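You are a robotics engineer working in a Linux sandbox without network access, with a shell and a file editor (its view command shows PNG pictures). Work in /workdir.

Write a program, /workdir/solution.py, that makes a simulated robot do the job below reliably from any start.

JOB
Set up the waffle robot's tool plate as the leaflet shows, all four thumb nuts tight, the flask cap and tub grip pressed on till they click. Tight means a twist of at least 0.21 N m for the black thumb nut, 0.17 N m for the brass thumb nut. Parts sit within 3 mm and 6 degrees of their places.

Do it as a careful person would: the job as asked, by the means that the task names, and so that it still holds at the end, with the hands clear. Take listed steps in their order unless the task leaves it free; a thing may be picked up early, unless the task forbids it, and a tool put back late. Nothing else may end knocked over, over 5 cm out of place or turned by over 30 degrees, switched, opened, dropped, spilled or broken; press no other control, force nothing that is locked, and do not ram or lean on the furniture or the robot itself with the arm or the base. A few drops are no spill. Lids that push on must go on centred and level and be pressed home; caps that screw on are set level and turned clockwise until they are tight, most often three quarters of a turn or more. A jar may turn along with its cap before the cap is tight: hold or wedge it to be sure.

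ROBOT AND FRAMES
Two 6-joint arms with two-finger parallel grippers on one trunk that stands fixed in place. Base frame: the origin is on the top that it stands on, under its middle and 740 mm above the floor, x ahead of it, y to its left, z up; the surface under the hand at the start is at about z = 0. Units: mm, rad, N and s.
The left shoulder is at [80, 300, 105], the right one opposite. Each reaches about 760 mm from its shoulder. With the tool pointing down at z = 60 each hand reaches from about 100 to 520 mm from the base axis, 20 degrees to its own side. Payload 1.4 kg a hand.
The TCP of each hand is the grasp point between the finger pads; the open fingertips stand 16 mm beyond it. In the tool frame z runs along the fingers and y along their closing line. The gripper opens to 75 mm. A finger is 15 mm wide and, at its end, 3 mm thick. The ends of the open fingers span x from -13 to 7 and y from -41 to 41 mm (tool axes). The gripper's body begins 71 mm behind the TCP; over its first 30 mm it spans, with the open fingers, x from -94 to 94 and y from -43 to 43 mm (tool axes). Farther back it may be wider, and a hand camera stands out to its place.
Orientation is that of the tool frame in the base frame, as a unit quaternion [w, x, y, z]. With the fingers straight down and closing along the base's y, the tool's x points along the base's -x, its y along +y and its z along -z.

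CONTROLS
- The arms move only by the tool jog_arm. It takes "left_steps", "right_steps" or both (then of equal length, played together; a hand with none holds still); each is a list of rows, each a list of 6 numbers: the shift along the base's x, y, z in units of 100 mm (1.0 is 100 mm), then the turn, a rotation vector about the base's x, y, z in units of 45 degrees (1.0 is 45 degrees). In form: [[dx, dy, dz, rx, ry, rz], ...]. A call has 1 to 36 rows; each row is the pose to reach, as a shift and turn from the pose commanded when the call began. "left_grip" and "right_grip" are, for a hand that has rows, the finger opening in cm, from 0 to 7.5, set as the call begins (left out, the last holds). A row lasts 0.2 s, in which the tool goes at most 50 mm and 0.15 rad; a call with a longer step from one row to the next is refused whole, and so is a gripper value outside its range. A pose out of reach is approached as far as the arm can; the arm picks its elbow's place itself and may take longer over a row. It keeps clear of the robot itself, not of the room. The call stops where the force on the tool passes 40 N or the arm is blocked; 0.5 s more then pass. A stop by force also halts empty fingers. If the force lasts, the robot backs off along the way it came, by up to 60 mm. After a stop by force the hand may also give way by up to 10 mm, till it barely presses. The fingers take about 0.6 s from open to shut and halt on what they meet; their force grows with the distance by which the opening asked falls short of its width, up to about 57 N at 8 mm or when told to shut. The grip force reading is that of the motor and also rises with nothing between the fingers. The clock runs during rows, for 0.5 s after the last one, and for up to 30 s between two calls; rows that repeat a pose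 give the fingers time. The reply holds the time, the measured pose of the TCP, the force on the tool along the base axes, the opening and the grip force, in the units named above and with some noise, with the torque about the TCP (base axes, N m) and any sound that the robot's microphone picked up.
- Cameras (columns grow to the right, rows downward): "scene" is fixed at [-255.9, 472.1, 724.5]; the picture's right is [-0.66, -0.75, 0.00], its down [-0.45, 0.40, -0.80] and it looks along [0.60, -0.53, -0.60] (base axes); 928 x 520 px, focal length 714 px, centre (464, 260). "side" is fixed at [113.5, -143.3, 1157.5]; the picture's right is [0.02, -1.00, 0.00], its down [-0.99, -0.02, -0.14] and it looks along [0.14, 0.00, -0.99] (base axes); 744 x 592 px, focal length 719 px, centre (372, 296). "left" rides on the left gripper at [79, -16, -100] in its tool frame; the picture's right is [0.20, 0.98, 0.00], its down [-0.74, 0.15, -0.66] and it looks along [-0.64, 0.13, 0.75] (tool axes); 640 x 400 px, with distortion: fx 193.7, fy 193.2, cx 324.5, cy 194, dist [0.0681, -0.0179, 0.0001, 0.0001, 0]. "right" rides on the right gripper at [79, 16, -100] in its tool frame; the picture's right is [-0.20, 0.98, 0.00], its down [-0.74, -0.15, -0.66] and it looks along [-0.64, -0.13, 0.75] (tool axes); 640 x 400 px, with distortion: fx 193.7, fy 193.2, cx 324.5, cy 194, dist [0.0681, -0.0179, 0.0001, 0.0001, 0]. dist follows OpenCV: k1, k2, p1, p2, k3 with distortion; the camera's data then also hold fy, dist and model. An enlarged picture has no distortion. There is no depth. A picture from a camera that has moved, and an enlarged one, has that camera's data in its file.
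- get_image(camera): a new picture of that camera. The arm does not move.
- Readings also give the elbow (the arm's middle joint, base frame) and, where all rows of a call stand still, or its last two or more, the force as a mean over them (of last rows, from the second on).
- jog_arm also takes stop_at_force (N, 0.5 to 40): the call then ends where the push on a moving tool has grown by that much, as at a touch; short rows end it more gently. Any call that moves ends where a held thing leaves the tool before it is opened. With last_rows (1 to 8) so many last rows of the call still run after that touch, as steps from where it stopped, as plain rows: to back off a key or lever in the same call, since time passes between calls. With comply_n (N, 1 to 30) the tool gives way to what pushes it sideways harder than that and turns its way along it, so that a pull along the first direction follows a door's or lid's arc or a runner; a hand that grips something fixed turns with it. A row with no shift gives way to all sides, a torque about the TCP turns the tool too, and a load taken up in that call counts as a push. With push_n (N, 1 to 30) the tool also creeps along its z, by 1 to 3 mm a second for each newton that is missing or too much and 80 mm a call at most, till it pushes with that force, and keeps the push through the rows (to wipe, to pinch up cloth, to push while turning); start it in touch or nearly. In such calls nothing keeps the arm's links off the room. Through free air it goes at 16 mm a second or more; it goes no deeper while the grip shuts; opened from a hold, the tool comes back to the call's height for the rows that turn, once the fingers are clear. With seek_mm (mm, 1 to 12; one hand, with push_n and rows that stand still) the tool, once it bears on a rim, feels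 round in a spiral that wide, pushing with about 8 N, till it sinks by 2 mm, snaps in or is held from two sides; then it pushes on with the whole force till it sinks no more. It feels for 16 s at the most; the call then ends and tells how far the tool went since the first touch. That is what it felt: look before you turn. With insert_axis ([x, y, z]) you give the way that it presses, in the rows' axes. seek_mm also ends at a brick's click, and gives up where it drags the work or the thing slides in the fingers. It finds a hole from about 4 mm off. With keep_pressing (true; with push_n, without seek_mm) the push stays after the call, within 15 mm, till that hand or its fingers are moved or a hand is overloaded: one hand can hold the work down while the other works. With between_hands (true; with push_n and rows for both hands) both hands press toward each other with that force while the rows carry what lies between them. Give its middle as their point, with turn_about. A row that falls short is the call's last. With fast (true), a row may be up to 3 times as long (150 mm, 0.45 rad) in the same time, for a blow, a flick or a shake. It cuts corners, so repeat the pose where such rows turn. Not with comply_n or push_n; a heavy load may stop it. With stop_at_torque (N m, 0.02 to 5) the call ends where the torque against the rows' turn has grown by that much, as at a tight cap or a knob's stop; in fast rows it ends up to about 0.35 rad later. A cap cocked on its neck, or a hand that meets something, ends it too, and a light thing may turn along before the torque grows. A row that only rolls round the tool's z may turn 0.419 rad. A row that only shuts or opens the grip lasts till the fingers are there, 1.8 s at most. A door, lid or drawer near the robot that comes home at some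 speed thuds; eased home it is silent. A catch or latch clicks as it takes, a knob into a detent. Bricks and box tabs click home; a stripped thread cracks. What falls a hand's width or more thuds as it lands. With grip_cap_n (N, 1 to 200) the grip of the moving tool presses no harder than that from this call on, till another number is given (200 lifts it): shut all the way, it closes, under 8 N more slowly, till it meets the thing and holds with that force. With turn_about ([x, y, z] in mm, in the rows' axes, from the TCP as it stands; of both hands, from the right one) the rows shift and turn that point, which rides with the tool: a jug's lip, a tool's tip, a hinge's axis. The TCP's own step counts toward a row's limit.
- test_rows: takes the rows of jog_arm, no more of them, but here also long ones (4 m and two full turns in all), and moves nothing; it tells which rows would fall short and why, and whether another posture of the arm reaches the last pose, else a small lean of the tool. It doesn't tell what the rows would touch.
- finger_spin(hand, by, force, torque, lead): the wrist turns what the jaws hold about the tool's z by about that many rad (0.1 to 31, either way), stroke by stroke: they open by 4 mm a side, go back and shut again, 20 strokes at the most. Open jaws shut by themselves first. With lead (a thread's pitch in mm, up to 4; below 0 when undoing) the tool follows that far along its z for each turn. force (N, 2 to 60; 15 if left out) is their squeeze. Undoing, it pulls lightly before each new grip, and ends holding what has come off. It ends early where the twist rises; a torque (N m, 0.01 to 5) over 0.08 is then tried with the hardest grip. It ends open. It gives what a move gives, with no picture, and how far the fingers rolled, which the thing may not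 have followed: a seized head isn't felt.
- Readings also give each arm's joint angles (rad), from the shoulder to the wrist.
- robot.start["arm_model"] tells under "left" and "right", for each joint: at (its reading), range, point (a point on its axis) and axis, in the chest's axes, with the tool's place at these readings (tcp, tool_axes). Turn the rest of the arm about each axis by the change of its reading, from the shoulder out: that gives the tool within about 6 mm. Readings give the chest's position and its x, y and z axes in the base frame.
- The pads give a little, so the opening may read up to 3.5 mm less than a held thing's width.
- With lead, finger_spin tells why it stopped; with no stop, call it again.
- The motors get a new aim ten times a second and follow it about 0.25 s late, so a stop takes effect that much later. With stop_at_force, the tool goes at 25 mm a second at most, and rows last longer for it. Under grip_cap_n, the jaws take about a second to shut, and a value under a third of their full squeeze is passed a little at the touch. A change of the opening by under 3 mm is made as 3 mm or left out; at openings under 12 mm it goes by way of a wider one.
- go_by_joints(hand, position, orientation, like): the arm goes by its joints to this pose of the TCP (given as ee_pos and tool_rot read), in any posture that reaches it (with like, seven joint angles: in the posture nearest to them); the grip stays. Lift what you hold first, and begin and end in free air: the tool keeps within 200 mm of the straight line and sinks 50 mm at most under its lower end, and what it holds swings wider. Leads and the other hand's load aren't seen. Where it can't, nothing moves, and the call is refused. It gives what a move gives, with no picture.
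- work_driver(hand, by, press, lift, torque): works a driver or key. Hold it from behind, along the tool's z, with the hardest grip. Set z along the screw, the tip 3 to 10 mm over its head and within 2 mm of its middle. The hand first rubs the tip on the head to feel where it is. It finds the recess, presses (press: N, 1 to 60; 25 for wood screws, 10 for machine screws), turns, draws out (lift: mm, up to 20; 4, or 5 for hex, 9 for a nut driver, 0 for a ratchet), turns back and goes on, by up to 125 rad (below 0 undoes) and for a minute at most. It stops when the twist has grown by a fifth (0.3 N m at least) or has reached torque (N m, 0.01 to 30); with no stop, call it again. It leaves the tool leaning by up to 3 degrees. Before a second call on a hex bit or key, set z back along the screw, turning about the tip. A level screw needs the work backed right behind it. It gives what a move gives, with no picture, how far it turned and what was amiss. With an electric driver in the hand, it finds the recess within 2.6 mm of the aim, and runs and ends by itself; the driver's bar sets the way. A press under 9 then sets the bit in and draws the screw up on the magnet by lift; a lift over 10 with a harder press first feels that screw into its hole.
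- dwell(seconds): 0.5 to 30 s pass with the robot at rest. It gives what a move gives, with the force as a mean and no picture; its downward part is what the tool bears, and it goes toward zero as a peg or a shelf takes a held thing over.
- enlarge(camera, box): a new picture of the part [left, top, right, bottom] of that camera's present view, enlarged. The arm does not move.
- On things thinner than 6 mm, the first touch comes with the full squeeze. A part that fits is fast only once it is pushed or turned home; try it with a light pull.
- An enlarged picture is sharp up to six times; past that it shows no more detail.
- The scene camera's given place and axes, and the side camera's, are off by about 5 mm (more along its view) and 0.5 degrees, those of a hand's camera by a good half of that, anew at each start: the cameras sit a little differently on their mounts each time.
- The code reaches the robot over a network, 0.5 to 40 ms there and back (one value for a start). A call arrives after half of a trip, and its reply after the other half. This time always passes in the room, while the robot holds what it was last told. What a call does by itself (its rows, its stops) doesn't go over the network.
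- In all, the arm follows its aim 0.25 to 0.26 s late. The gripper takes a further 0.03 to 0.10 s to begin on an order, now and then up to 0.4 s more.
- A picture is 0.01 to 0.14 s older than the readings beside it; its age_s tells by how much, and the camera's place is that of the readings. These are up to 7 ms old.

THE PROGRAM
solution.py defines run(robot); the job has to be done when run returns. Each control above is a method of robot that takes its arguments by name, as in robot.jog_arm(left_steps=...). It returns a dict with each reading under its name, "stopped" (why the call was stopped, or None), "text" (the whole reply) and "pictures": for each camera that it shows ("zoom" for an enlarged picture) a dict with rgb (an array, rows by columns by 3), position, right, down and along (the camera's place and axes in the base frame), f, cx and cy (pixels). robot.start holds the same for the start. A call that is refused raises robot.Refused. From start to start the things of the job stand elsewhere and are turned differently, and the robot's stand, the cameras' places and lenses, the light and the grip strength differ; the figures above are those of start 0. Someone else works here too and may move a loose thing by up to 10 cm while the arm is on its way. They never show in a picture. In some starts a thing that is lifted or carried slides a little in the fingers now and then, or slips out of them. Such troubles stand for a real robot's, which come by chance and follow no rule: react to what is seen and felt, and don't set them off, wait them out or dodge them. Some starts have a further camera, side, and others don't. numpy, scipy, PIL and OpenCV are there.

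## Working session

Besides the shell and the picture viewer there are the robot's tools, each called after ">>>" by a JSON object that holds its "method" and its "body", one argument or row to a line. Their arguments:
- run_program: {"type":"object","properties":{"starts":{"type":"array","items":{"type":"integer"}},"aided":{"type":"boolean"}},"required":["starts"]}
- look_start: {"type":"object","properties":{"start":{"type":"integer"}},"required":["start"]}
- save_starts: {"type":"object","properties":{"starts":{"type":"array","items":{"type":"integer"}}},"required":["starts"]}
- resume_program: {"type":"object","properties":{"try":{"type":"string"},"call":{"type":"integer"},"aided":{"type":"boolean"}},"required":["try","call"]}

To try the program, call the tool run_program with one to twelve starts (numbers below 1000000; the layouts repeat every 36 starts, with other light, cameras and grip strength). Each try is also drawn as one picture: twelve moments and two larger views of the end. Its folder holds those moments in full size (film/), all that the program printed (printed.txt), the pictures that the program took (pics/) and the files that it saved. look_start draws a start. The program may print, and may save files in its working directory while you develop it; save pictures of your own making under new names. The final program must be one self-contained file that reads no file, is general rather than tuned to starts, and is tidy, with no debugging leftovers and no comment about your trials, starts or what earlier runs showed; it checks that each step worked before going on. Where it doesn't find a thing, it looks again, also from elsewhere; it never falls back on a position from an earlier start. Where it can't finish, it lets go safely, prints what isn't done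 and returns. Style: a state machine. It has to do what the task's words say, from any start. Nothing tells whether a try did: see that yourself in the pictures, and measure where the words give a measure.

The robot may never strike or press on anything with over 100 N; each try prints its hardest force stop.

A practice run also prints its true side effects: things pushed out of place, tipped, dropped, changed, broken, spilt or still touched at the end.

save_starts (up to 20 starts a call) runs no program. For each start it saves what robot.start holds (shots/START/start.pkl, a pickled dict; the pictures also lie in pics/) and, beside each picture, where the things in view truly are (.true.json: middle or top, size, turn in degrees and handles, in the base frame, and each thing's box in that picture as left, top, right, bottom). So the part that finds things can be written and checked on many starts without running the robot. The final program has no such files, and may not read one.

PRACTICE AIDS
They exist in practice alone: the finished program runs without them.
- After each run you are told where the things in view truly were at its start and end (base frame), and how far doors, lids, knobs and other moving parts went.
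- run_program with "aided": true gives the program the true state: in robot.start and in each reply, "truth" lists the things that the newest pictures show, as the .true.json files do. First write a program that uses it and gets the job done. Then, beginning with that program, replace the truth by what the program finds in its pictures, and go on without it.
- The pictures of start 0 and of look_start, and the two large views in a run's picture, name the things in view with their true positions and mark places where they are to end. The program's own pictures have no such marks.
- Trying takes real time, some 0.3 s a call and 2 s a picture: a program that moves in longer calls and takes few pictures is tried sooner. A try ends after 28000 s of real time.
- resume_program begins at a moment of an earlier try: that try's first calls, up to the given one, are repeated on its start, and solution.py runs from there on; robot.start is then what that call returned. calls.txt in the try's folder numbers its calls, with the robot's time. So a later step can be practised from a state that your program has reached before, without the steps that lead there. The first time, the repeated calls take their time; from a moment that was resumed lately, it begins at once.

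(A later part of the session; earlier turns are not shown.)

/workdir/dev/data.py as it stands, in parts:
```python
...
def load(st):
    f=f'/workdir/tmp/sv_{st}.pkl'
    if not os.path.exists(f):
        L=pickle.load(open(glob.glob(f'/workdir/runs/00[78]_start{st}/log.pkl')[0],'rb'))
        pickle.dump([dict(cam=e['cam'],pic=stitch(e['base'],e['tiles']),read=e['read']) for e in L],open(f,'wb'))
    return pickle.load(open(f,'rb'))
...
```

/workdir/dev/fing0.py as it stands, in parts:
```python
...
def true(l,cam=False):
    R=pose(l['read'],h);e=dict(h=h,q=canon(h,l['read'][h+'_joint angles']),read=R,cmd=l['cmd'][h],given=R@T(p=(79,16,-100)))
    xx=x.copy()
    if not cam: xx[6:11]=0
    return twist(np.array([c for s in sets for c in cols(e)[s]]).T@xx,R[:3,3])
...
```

```bash
cd /workdir; cat src/g_finder.py dev/data.py solution.py
```

```text
from f_world import *

# ------------------------------------------------------------------------------------ finder

CELL = 2.0
AREA_X, AREA_Y = np.arange(-20, 740, CELL), np.arange(-900, 900, CELL)
AREA = grid(AREA_X, AREA_Y, [0]).reshape(len(AREA_X), len(AREA_Y), 3).astype(np.float32)


def ramp(values, low, high):
    return np.clip((values - low) / (high - low), 0, 1)


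def colour_maps(view):
    """How much each pixel has each of the parts' colours, judged against the table's brown."""
    small = cv2.resize(view.smooth(1.2), None, fx=0.5, fy=0.5, interpolation=cv2.INTER_AREA)
    logs = np.log(small + 4)
    tones = np.dstack([logs[..., 1], logs[..., 0] - logs[..., 1], logs[..., 1] - logs[..., 2]])
    spots = AREA[20:300:4, ::4].reshape(-1, 3)
    samples = view.lookup(tones, view.project(spots[view.shows(spots)])[0])
    brown = samples[(samples[:, 0] > 3.7) & (abs(samples[:, 1:] - 0.35) < 0.27).all(1)]
    if len(brown) < 30:
        return None
    light, warm, yellow = np.moveaxis(tones - np.median(brown, 0), -1, 0)
    red = ramp(warm, 0.15, 0.4) * ramp(warm - yellow, 0.3, 0.6)
    blue = ramp(yellow + warm, -0.75, -1.0) * ramp(light, -1.6, -1.3)
    neutral = ramp(warm + yellow, -0.2, -0.38) * (1 - blue) * ramp(yellow, 0.05, -0.05)
    dark = ramp(light, -0.6, -1.0) * (1 - blue) * ramp(yellow, 0.8, 0.5)
    black = np.maximum(dark, neutral * ramp(light, 0.0, -0.3))
    return {'red': red, 'blue': blue, 'black': black * (1 - red), 'corded': np.maximum(black, red),
            'grey': np.maximum(neutral, dark) * (1 - red), 'white': neutral * ramp(light, -0.5, -0.2),
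            'green': ramp(warm, -0.4, -0.7) * ramp(yellow, -0.2, 0.0),
            'yellow': ramp(yellow, 0.25, 0.6) * ramp(warm, -0.5, -0.3) * ramp(warm, 0.6, 0.4)}


def explained(world, view):
    """Where the picture shows the robot or a body that is already known."""
    mask = view.blocked.copy()
    things = [(shape, view.pose @ place) for shape, place in view.screens]
    things += [(body.kind.shape, world.pose(body)) for body in world.found()]
    for shape, pose in things:
        for corners in shape.solids[1 if shape is KINDS['plate'].shape else 0:]:
            view.fill(mask, apply(pose, corners))
    return cv2.dilate(mask, np.ones((5, 5), np.uint8))


def table_map(view, image, height):
    """An image as it lies on the level plane at a height; 0.5 where it tells nothing."""
    axes = view.pose[:3, :3].T
    ratio = image.shape[1] / view.size[0]
    lens = np.array([[view.focal, 0, view.centre[0]], [0, view.focal, view.centre[1]], [0, 0, 1]])
    plane = np.c_[CELL * Y, CELL * X, np.array([AREA_X[0], AREA_Y[0], height]) - view.eye]
    homography = np.diag([ratio, ratio, 1]) @ lens @ axes @ plane
    flat = cv2.warpPerspective(image, homography, AREA.shape[1::-1], borderValue=0.5,
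                               flags=cv2.INTER_LINEAR | cv2.WARP_INVERSE_MAP)
    depth = homography[2] @ np.array([0, 0, 1]) + np.add.outer(
        homography[2, 1] * np.arange(len(AREA_X)), homography[2, 0] * np.arange(len(AREA_Y)))
    return np.where(depth > 20, flat, np.float32(0.5))


def spot(view, paint, kind, rest):
    """Poses at which a patch of the kind's colour has the outline of its core, with scores."""
    width, length, bottom, top = kind.core
    middle = apply(rest, (0, 0, (bottom + top) / 2))
    width, length, height = abs(rest[:3, :3]) @ (width, length, top - bottom)
    patch = np.minimum(*(table_map(view, paint, middle[2] + side * (height / 2 - 1))
                         for side in (1, -1)))
    is_round = not kind.folds and abs(rest[2, 2]) > 0.9
    corner = width / 2 - 2.5 if is_round else 2.0
    spacing = (width + length) / 12
    inner = rounded_outline(width - 5, length - 5, corner, spacing)[0]
    outer = rounded_outline(width + 8, length + 8, corner + 6.5, spacing)[0]
    probes = np.r_[inner, inner[::2] / 2, outer]
    inside = len(probes) - len(outer)
    weights = np.r_[np.full(inside, 0.5 / inside), np.full(len(outer), -0.5 / len(outer))]
    window = max(1, int(min(width, length) / CELL * 0.6))
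    margin = int(np.hypot(width, length) / 2 / CELL) + 5
    stride = 3 if width > 200 else 1
    dense = cv2.blur(patch, (window, window)) > 0.68
    dense &= cv2.blur(patch, (2 * margin, 2 * margin)) < 0.93
    cells = np.argwhere(dense[::stride, ::stride]) * stride
    if not len(cells):
        return []
    patch = np.pad(patch, margin, constant_values=0.5)
    index = (cells + margin) @ (patch.shape[1], 1)
    quarters = 2 if abs(width - length) > 3 else 1
    yaws = [0.0] if is_round else np.pi / 2 * quarters * midpoints(int(quarters * margin / 1.6))
    scores = np.array([patch.ravel()[index[:, None] + (apply(turn(Z, yaw), probes)[:, :2] / CELL)
                       .round().astype(int) @ (patch.shape[1], 1)] @ weights + 0.5 for yaw in yaws])
    best, found = scores.max(0), []
    while len(found) < 3 + kind.count and best.max() > 0.7:
        i = best.argmax()
        place = shift(*AREA[tuple(cells[i])]) @ turn(Z, yaws[scores[:, i].argmax()])
        alike = 4 if not kind.folds else kind.folds if abs(rest[2, 2]) > 0.9 else 1
        for quarter in range(0, max(4 // alike, 1), quarters):
            found_pose = place @ turn(Z, quarter * np.pi / 2) @ shift(-middle[0], -middle[1]) @ rest
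            yield best[i], found_pose
        found.append(i)
        best[norm(cells - cells[i]) * CELL < max(width, length) / 2] = 0


@dataclass
class Sighting:
    kind: Kind
    pose: np.ndarray
    support: float
    patch: float
    shown: float  # the share of its edges that lie in the open

    @property
    def merit(self):
        return self.support + self.patch + 0.3 * self.shown - self.kind.support


def try_pose(world, view, kind, pose, deviations, patch=0.85):
    """Fits a kind of part near a pose."""
    others = [(body.kind.shape, world.pose(body)) for body in world.found()]
    cov = np.diag((deviations * kind.freedom) ** 2)
    for _ in range(2):
        edges = visible_edges(view, kind.shape, pose, others)
        if len(edges) < 20:
            return None
        middle = apply(pose, kind.shape.middle)
        fit = refine(view, edges, middle, cov, search(view, edges, middle, cov), (2.0, 1.4, 1.0))
        pose, cov = fit.motion @ pose, cov / 25
        if fit.support < kind.support - 0.1:
            return None
    shown = len(edges) / len(kind.shape.edges(apply(inv(pose), view.eye))[0])
    return Sighting(kind, pose, fit.support, patch, shown)


def sightings(world, view, kinds):
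    """What a picture shows of these kinds of part, the most convincing first."""
    colours = colour_maps(view)
    if colours is None:
        return []
    known = cv2.resize(explained(world, view), colours['red'].shape[::-1],
                       interpolation=cv2.INTER_NEAREST)
    found = []
    for kind in kinds:
        paint = np.where(known, 0.5, colours[kind.colour]).astype(np.float32)
        for rest in kind.rests:
            for patch, pose in spot(view, paint, kind, rest):
                size = spread(5, 4, 0.3, 1.5) if kind.name == 'plate' else spread(2, 0.3, 0.3, 5)
                found.append(try_pose(world, view, kind, pose, size, patch))
    return sorted(filter(None, found), key=lambda sighting: -sighting.merit)
import sys,glob,json,pickle,os,time
sys.path.insert(0,'/workdir/src')
from f_world import *
from PIL import Image
np.set_printoptions(precision=2,suppress=True,linewidth=200)
NAMES={'fork dock':('dock',27.5),'flask holder':('holder',27.5),'tub cradle':('cradle',27.5),'fork body':('body',0),'fork skewer':('skewer',-44),'fork clamp':('clamp',0),'small flask':('flask',0),'small batter tub':('tub',0),'corded pull block':('pull',0),'oil brush':('brush',0),'black thumb nut':('nut',0),'brass thumb nut':('brass',0),'flask cap':('cap',0)}
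def truth(st):
    out={}
    for f in glob.glob(f'/workdir/shots/{st%36}/pics/*.true.json'):
        for t in json.load(open(f))['things']:
            if t['name'] not in NAMES: continue
            n,dy=NAMES[t['name']];out[n,tuple(t['centre'])]=shift(*t['centre'][:2],0)@turn(Z,t['yaw']*DEG)@shift(y=dy)
    return [(k[0],M) for k,M in out.items()]
def load(st):
    f=f'/workdir/tmp/sv_{st}.pkl'
    if not os.path.exists(f):
        L=pickle.load(open(glob.glob(f'/workdir/runs/00[78]_start{st}/log.pkl')[0],'rb'))
        pickle.dump([dict(cam=e['cam'],pic=stitch(e['base'],e['tiles']),read=e['read']) for e in L],open(f,'wb'))
    return pickle.load(open(f,'rb'))
def mkview(w,e):
    v=View(e['cam'],e['pic'])
    for h in SIDES: w.follow(h,solve_joints(h,v.given@inv(camera_mount(h)) if h==e['cam'] else read_pose(e['read'],h))[0])
    if v.camera in SIDES:
        v.joints=w.joints[v.camera]
        if w.fingers[v.camera].misses==0 and not getattr(w,'cal'+v.camera,0): setattr(w,'cal'+v.camera,w.observe_fingers(v))
        w.fingers[v.camera].misses=0;back=inv(w.mount(v.camera))
        v.screens=[(PALM,back)]+[(FINGERS[s],back@shift(y=s*37.5)) for s in (1,-1)]
    w.aim(v);block_robot(v,{h:w.links(h) for h in SIDES});return v
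def newworld(L): return World([e['cam'] for e in L if e['cam'] not in SIDES],{h:np.zeros(6) for h in SIDES})
def draw(w,v,sc=1,extra=()):
    im=(255*(v.rgb/255.)**.8).astype(np.uint8);im[v.blocked>0]=im[v.blocked>0]*(.7,.7,1)
    im=cv2.resize(im,None,fx=sc,fy=sc,interpolation=cv2.INTER_CUBIC)
    def dots(P,c):
        u,z=v.project(P)
        for p in u[(z>10)&v.within(u)]: cv2.circle(im,tuple(int(round(x*16)) for x in (p+.5)*sc-.5),12,c,-1,cv2.LINE_AA,4)
    for b in w.found(): dots(w.shown_edges(v,b)[:,:3],(0,255,255) if not b.misses else (255,0,255))
    for sh,M in v.screens:
        for s in sh.solids:
            u,z=v.project(apply(v.pose@M,s));u=u[z>10]
            if len(u)>2: cv2.polylines(im,[cv2.convexHull((np.clip(u,-1e4,1e4)*sc).astype(np.int32))],True,(0,255,0),1)
    for P in extra: dots(P,(255,0,0))
    return im
def save(im,f): Image.fromarray(im).save(f)
STARTS=list(range(14))
import sys,os; sys.path.insert(0,'/workdir/dev')
from arm0 import *
import cv2
def tiles(robot,cam,base,pts,f):
    R=np.array([base['right'],base['down'],base['along']]);C=(pts-base['position'])@R.T;C=C[C[:,2]>30];n=C[:,:2]/C[:,2:]
    H,W=base['rgb'].shape[:2]
    def px(n):
        if 'dist' in base:
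            r=np.minimum((n*n).sum(-1,keepdims=True),3.5);n=n*(1+base['dist'][0]*r+base['dist'][1]*r*r)
        return n*base['f']+(base['cx'],base['cy'])
    u=px(n);ok=(u>0).all(1)&(u<(W,H)).all(1)
    if cam in SIDE: ok&=(n[:,1]<.35)
    n=n[ok]
    if not len(n): return []
    lo,hi=n.min(0),n.max(0);k=np.ceil((hi-lo)*f/(np.array([W,H])*.97)).astype(int);sz=np.array([W,H])*.97/f;out=[]
    for i in range(k[0]):
        for j in range(k[1]):
            a=lo+(hi-lo-sz)*np.array([i,j])/np.maximum(k-1,1);b=a+sz
            if ((n>a)&(n<b)).all(1).sum()<3: continue
            u=px(np.array([a,b,(a[0],b[1]),(b[0],a[1])]));box=np.r_[np.maximum(u.min(0),0),np.minimum(u.max(0),(W,H))]
            out.append(robot.enlarge(camera=cam,box=[float(x) for x in box])['pictures']['zoom'])
    return out
def run(robot):
    A=Arms(robot);log=[]
    pts=np.array([(x,y,10) for x in range(20,661,20) for y in range(-800,801,20)],float)
    def both(ql,qr):
        Q={'left':np.radians(ql)*[-1,1,1,1,-1,-1],'right':np.radians(qr)};Q0={h:ik(h,A.cmd[h]) for h in SIDE}
        n=max(len(A.path(h,fk(h,Q[h]))) for h in SIDE)
        P={h:[fk(h,Q0[h]+(Q[h]-Q0[h])*min(i/n,1)) for i in range(1,n+3)] for h in SIDE}
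        for i in range(0,n+2,30):
            r=robot.jog_arm(left_steps=A.rows('left',P['left'][i:i+30]),right_steps=A.rows('right',P['right'][i:i+30]),left_grip=7.5,right_grip=7.5)
            for h in SIDE: A.cmd[h]=P[h][i:i+30][-1]
            if r['stopped']: print('!!',r['stopped'])
        A.last=r
    def look(cam):
        b=robot.get_image(camera=cam)['pictures'][cam];d=np.linalg.norm(pts-b['position'],axis=1)
        if cam in SIDE: t=tiles(robot,cam,b,pts[np.linalg.norm(pts[:,:2]-b['position'][:2],axis=1)<480],500)
        else: t=tiles(robot,cam,b,pts,1.25*np.linalg.norm(b['position']-(330,0,0)))
        log.append(dict(cam=cam,base=b,tiles=t,read={k:v for k,v in A.last.items() if k not in('pictures','text')}))
    park=[-75,-25,0,-8,0,0]
    both(park,park)
    for cam in robot.start['pictures']:
        if cam not in SIDE: look(cam)
    mid=[25,0,-10,-6,20,-90];front=[15,10,-20,-6,-20,90];out=[-30,0,-10,-6,-20,90];near=[5,-14,0,-6,0,0]
    for ql,qr in ((near,near),(out,mid),(front,front),(mid,out)):
        both(ql,qr)
        for h in SIDE: look(h)
    pickle.dump(log,open('log.pkl','wb'));print([len(e['tiles']) for e in log])
```

View /workdir/start0/pics/000_scene.png

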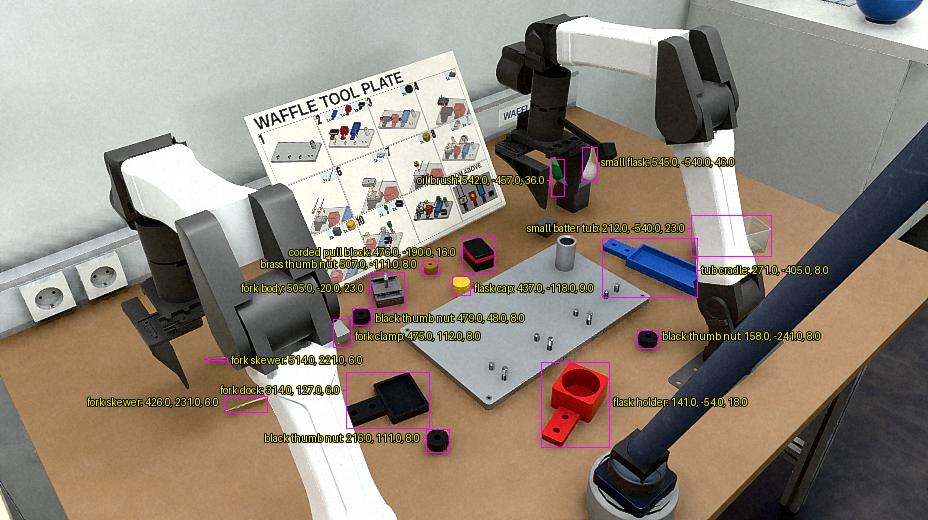

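View /workdir/tmp/leaf.png

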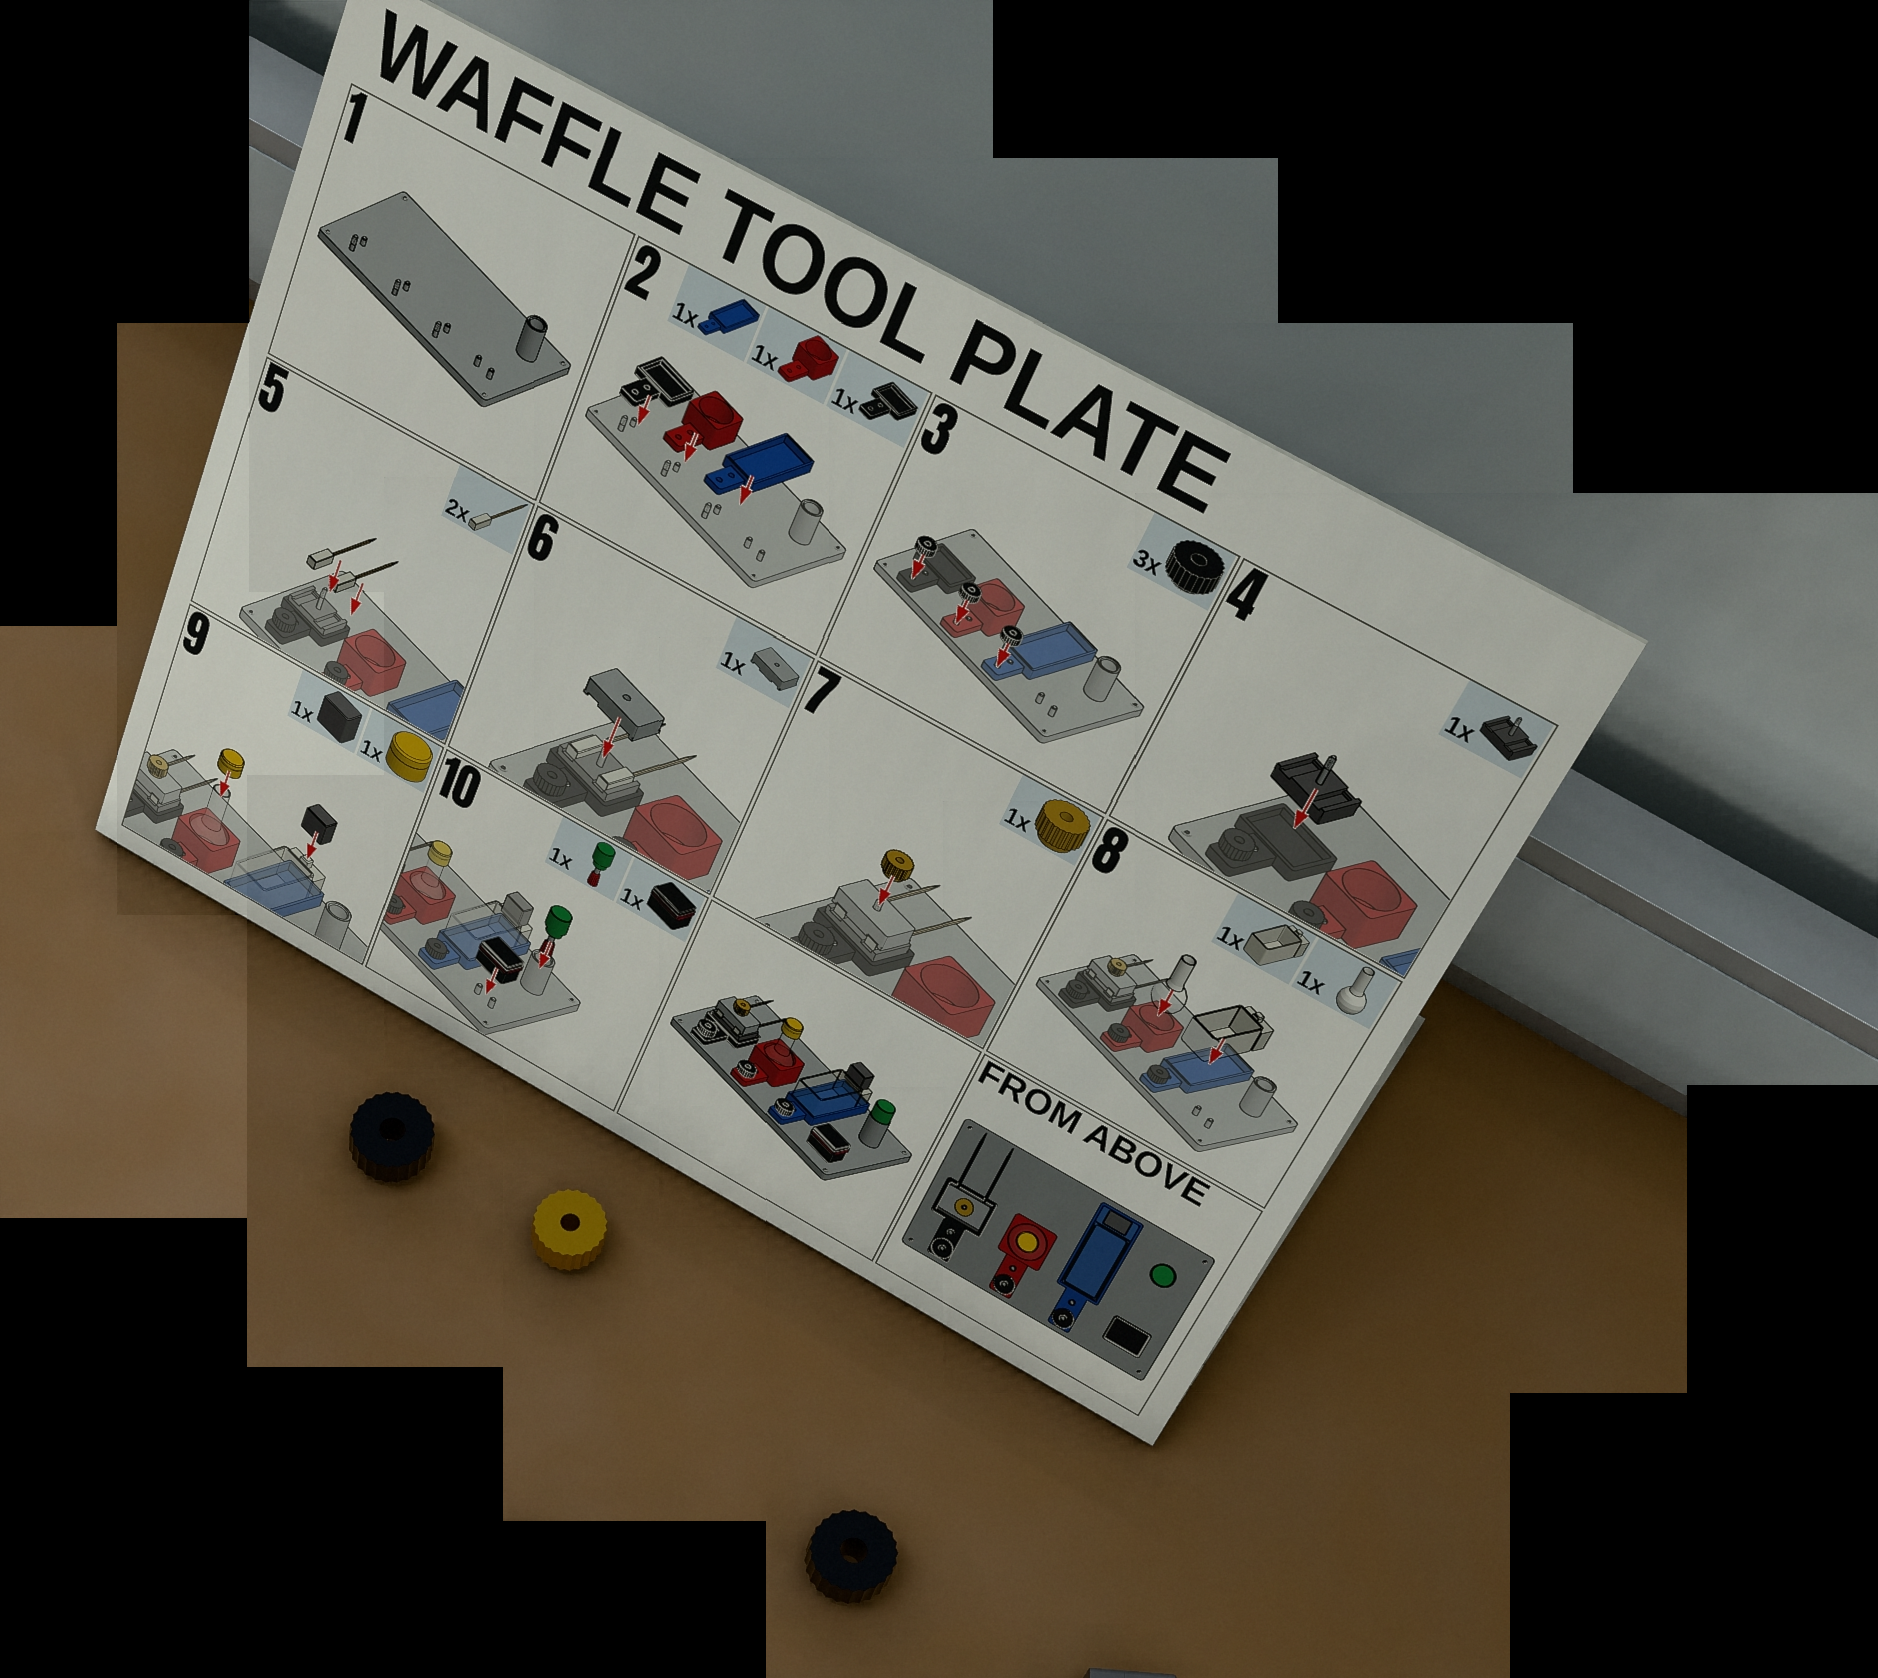

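```bash
cd /workdir; cat dev/arm0.py; cat tmp/m.py; cat tmp/t.py | head -60; python3 - <<'E'
import json,glob
for f in sorted(glob.glob('shots/0/pics/*.true.json'))[:1]:
    print(f); d=json.load(open(f)); print(d.keys()); print(d['things'][:3])
E
```

```text
import numpy as np, pickle
from kin import *
class Arms:
    def __init__(s,robot):
        s.r=robot; s.last=robot.start; s.cmd={h:pose(robot.start,h) for h in SIDE}; s.log=[]
    def rows(s,h,Ms):
        C=s.cmd[h]
        return [list(map(float,np.r_[(M[:3,3]-C[:3,3])/100,rvec(M[:3,:3]@C[:3,:3].T)/(np.pi/4)])) for M in Ms]
    def jog(s,h,Ms,grip=None,**k):
        a={h+'_steps':s.rows(h,Ms)}
        if grip is not None: a[h+'_grip']=grip/10
        r=s.r.jog_arm(**a,**k); s.last=r; s.cmd[h]=Ms[-1]
        if r['stopped'] or 'out of reach' in r['text']: print('!!',r['stopped'],r['text'])
        return r
    def path(s,h,M,step=35,ang=0.11):
        qa=ik(h,s.cmd[h]);qb=ik(h,M)
        for n in range(1,200):
            Ms=[fk(h,qa+(qb-qa)*i/n) for i in range(n+1)]
            if all(np.linalg.norm(a[:3,3]-b[:3,3])<step and np.linalg.norm(rvec(a[:3,:3]@b[:3,:3].T))<ang for a,b in zip(Ms,Ms[1:])): return Ms[1:]
    def line(s,h,M,step=35,ang=0.11):
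        A=s.cmd[h];d=M[:3,3]-A[:3,3];w=rvec(M[:3,:3]@A[:3,:3].T)
        n=int(max(np.linalg.norm(d)/step,np.linalg.norm(w)/ang))+1
        return [T(rot(w*i/n)@A[:3,:3],A[:3,3]+d*i/n) for i in range(1,n+1)]
    def go(s,h,M,grip=None,hold=1):
        Ms=s.path(h,M)+[M]*hold
        while Ms:
            r=s.jog(h,Ms[:30],grip);Ms=Ms[30:]
        return r
    def q(s,h): return canon(h,s.last[h+'_joint angles'])
    def snap(s,cam,box=None,**k):
        r=s.r.get_image(camera=cam) if box is None else s.r.enlarge(camera=cam,box=box)
        p=list(r['pictures'].values())[0]
        s.log.append(dict(cam=cam,pic=p,read={k:v for k,v in s.last.items() if k not in('pictures','text')},cmd=dict(s.cmd),**k)); return p
    def save(s,f='log.pkl'): pickle.dump(s.log,open(f,'wb'))
import sys, numpy as np, cv2
from PIL import Image
# usage: m.py out cols scale files...
out,cols,sc=sys.argv[1],int(sys.argv[2]),float(sys.argv[3])
ims=[np.array(Image.open(f).convert('RGB')) for f in sys.argv[4:]]
h=int(max(i.shape[0] for i in ims)*sc); w=int(max(i.shape[1] for i in ims)*sc)
rows=(len(ims)+cols-1)//cols
W=np.zeros((rows*h,cols*w,3),np.uint8)
for k,(i,f) in enumerate(zip(ims,sys.argv[4:])):
    j=cv2.resize(i,None,fx=sc,fy=sc,interpolation=cv2.INTER_AREA)[:h,:w].copy()
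    cv2.putText(j,f.split('/')[-1][:-4],(3,14),0,0.45,(255,0,255),1)
    W[k//cols*h:k//cols*h+j.shape[0],k%cols*w:k%cols*w+j.shape[1]]=j
Image.fromarray(W).save(out)
import sys; sys.path.insert(0,'/workdir/dev')
from data import *
from g_finder import *
import collections
out=[]
for st in map(int,sys.argv[2:]):
    L=load(st);w=newworld(L);tr=truth(st)
    for n,M in tr:
        b=[b for b in w.named(n) if b.local is None][0];w.put(b,M,spread(.4,.05,.05,.5));b.loose=False
    vs=[]
    for e in L: v=mkview(w,e);w.observe(v);vs.append(v)
    T=[(b.kind,b.local) for b in w.found()]
    for b in w.bodies: b.local=None
    for i,v in enumerate(vs):
        t=time.time()
        pl=sightings(w,v,[KINDS['plate']]) if i<2 else []
        for s in pl: out.append((st,i,'plate',s.pose,s.support,s.patch,s.shown,'?'))
        if pl and w.named('plate')[0].local is None: w.named('plate')[0].local=pl[0].pose
        for s in sightings(w,v,[k for k in KINDS.values() if k.core and k.name!='plate']):
            near=[(k,M) for k,M in T if norm((M-s.pose)[:2,3])<25]
            lab='-' if not near else near[0][0].name
            if near and near[0][0] is s.kind:
                M=near[0][1];d=(heading(M)-heading(s.pose))*s.kind.folds
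                lab='ok' if norm((M-s.pose)[:2,3])<3.5 and np.cos(d)>np.cos(.1*max(1,s.kind.folds)) else 'off'
            out.append((st,i,s.kind.name,s.pose,s.support,s.patch,s.shown,lab))
        for k,M in T:
            sh=len(visible_edges(v,k.shape,M))/len(k.shape.edges(apply(inv(M),v.eye))[0])
            if sh>.85: out.append((st,i,k.name,M,0,0,sh,'truth'))
    print(st,round(time.time()-t,1),end='; ',flush=True)
pickle.dump(out,open(sys.argv[1],'wb'))
shots/0/pics/000_left.true.json
dict_keys(['time_s', 'things'])
[{'name': 'fork dock', 'centre': [314.0, 127.0, 6.0], 'size': [70.0, 109.0, 12.0], 'yaw': 166.0, 'tilt': 0, 'foot_top_z': [0.0, 12.0], 'box': [28, -56, 204, 16]}, {'name': 'flask holder', 'centre': [141.0, -54.0, 18.0], 'size': [58.0, 113.0, 36.0], 'yaw': -163.0, 'tilt': 0, 'foot_top_z': [0.0, 36.0]}, {'name': 'tub cradle', 'centre': [271.0, -405.0, 8.0], 'size': [58.0, 185.0, 16.0], 'yaw': 98.0, 'tilt': 0, 'foot_top_z': [0.0, 16.0]}]
```

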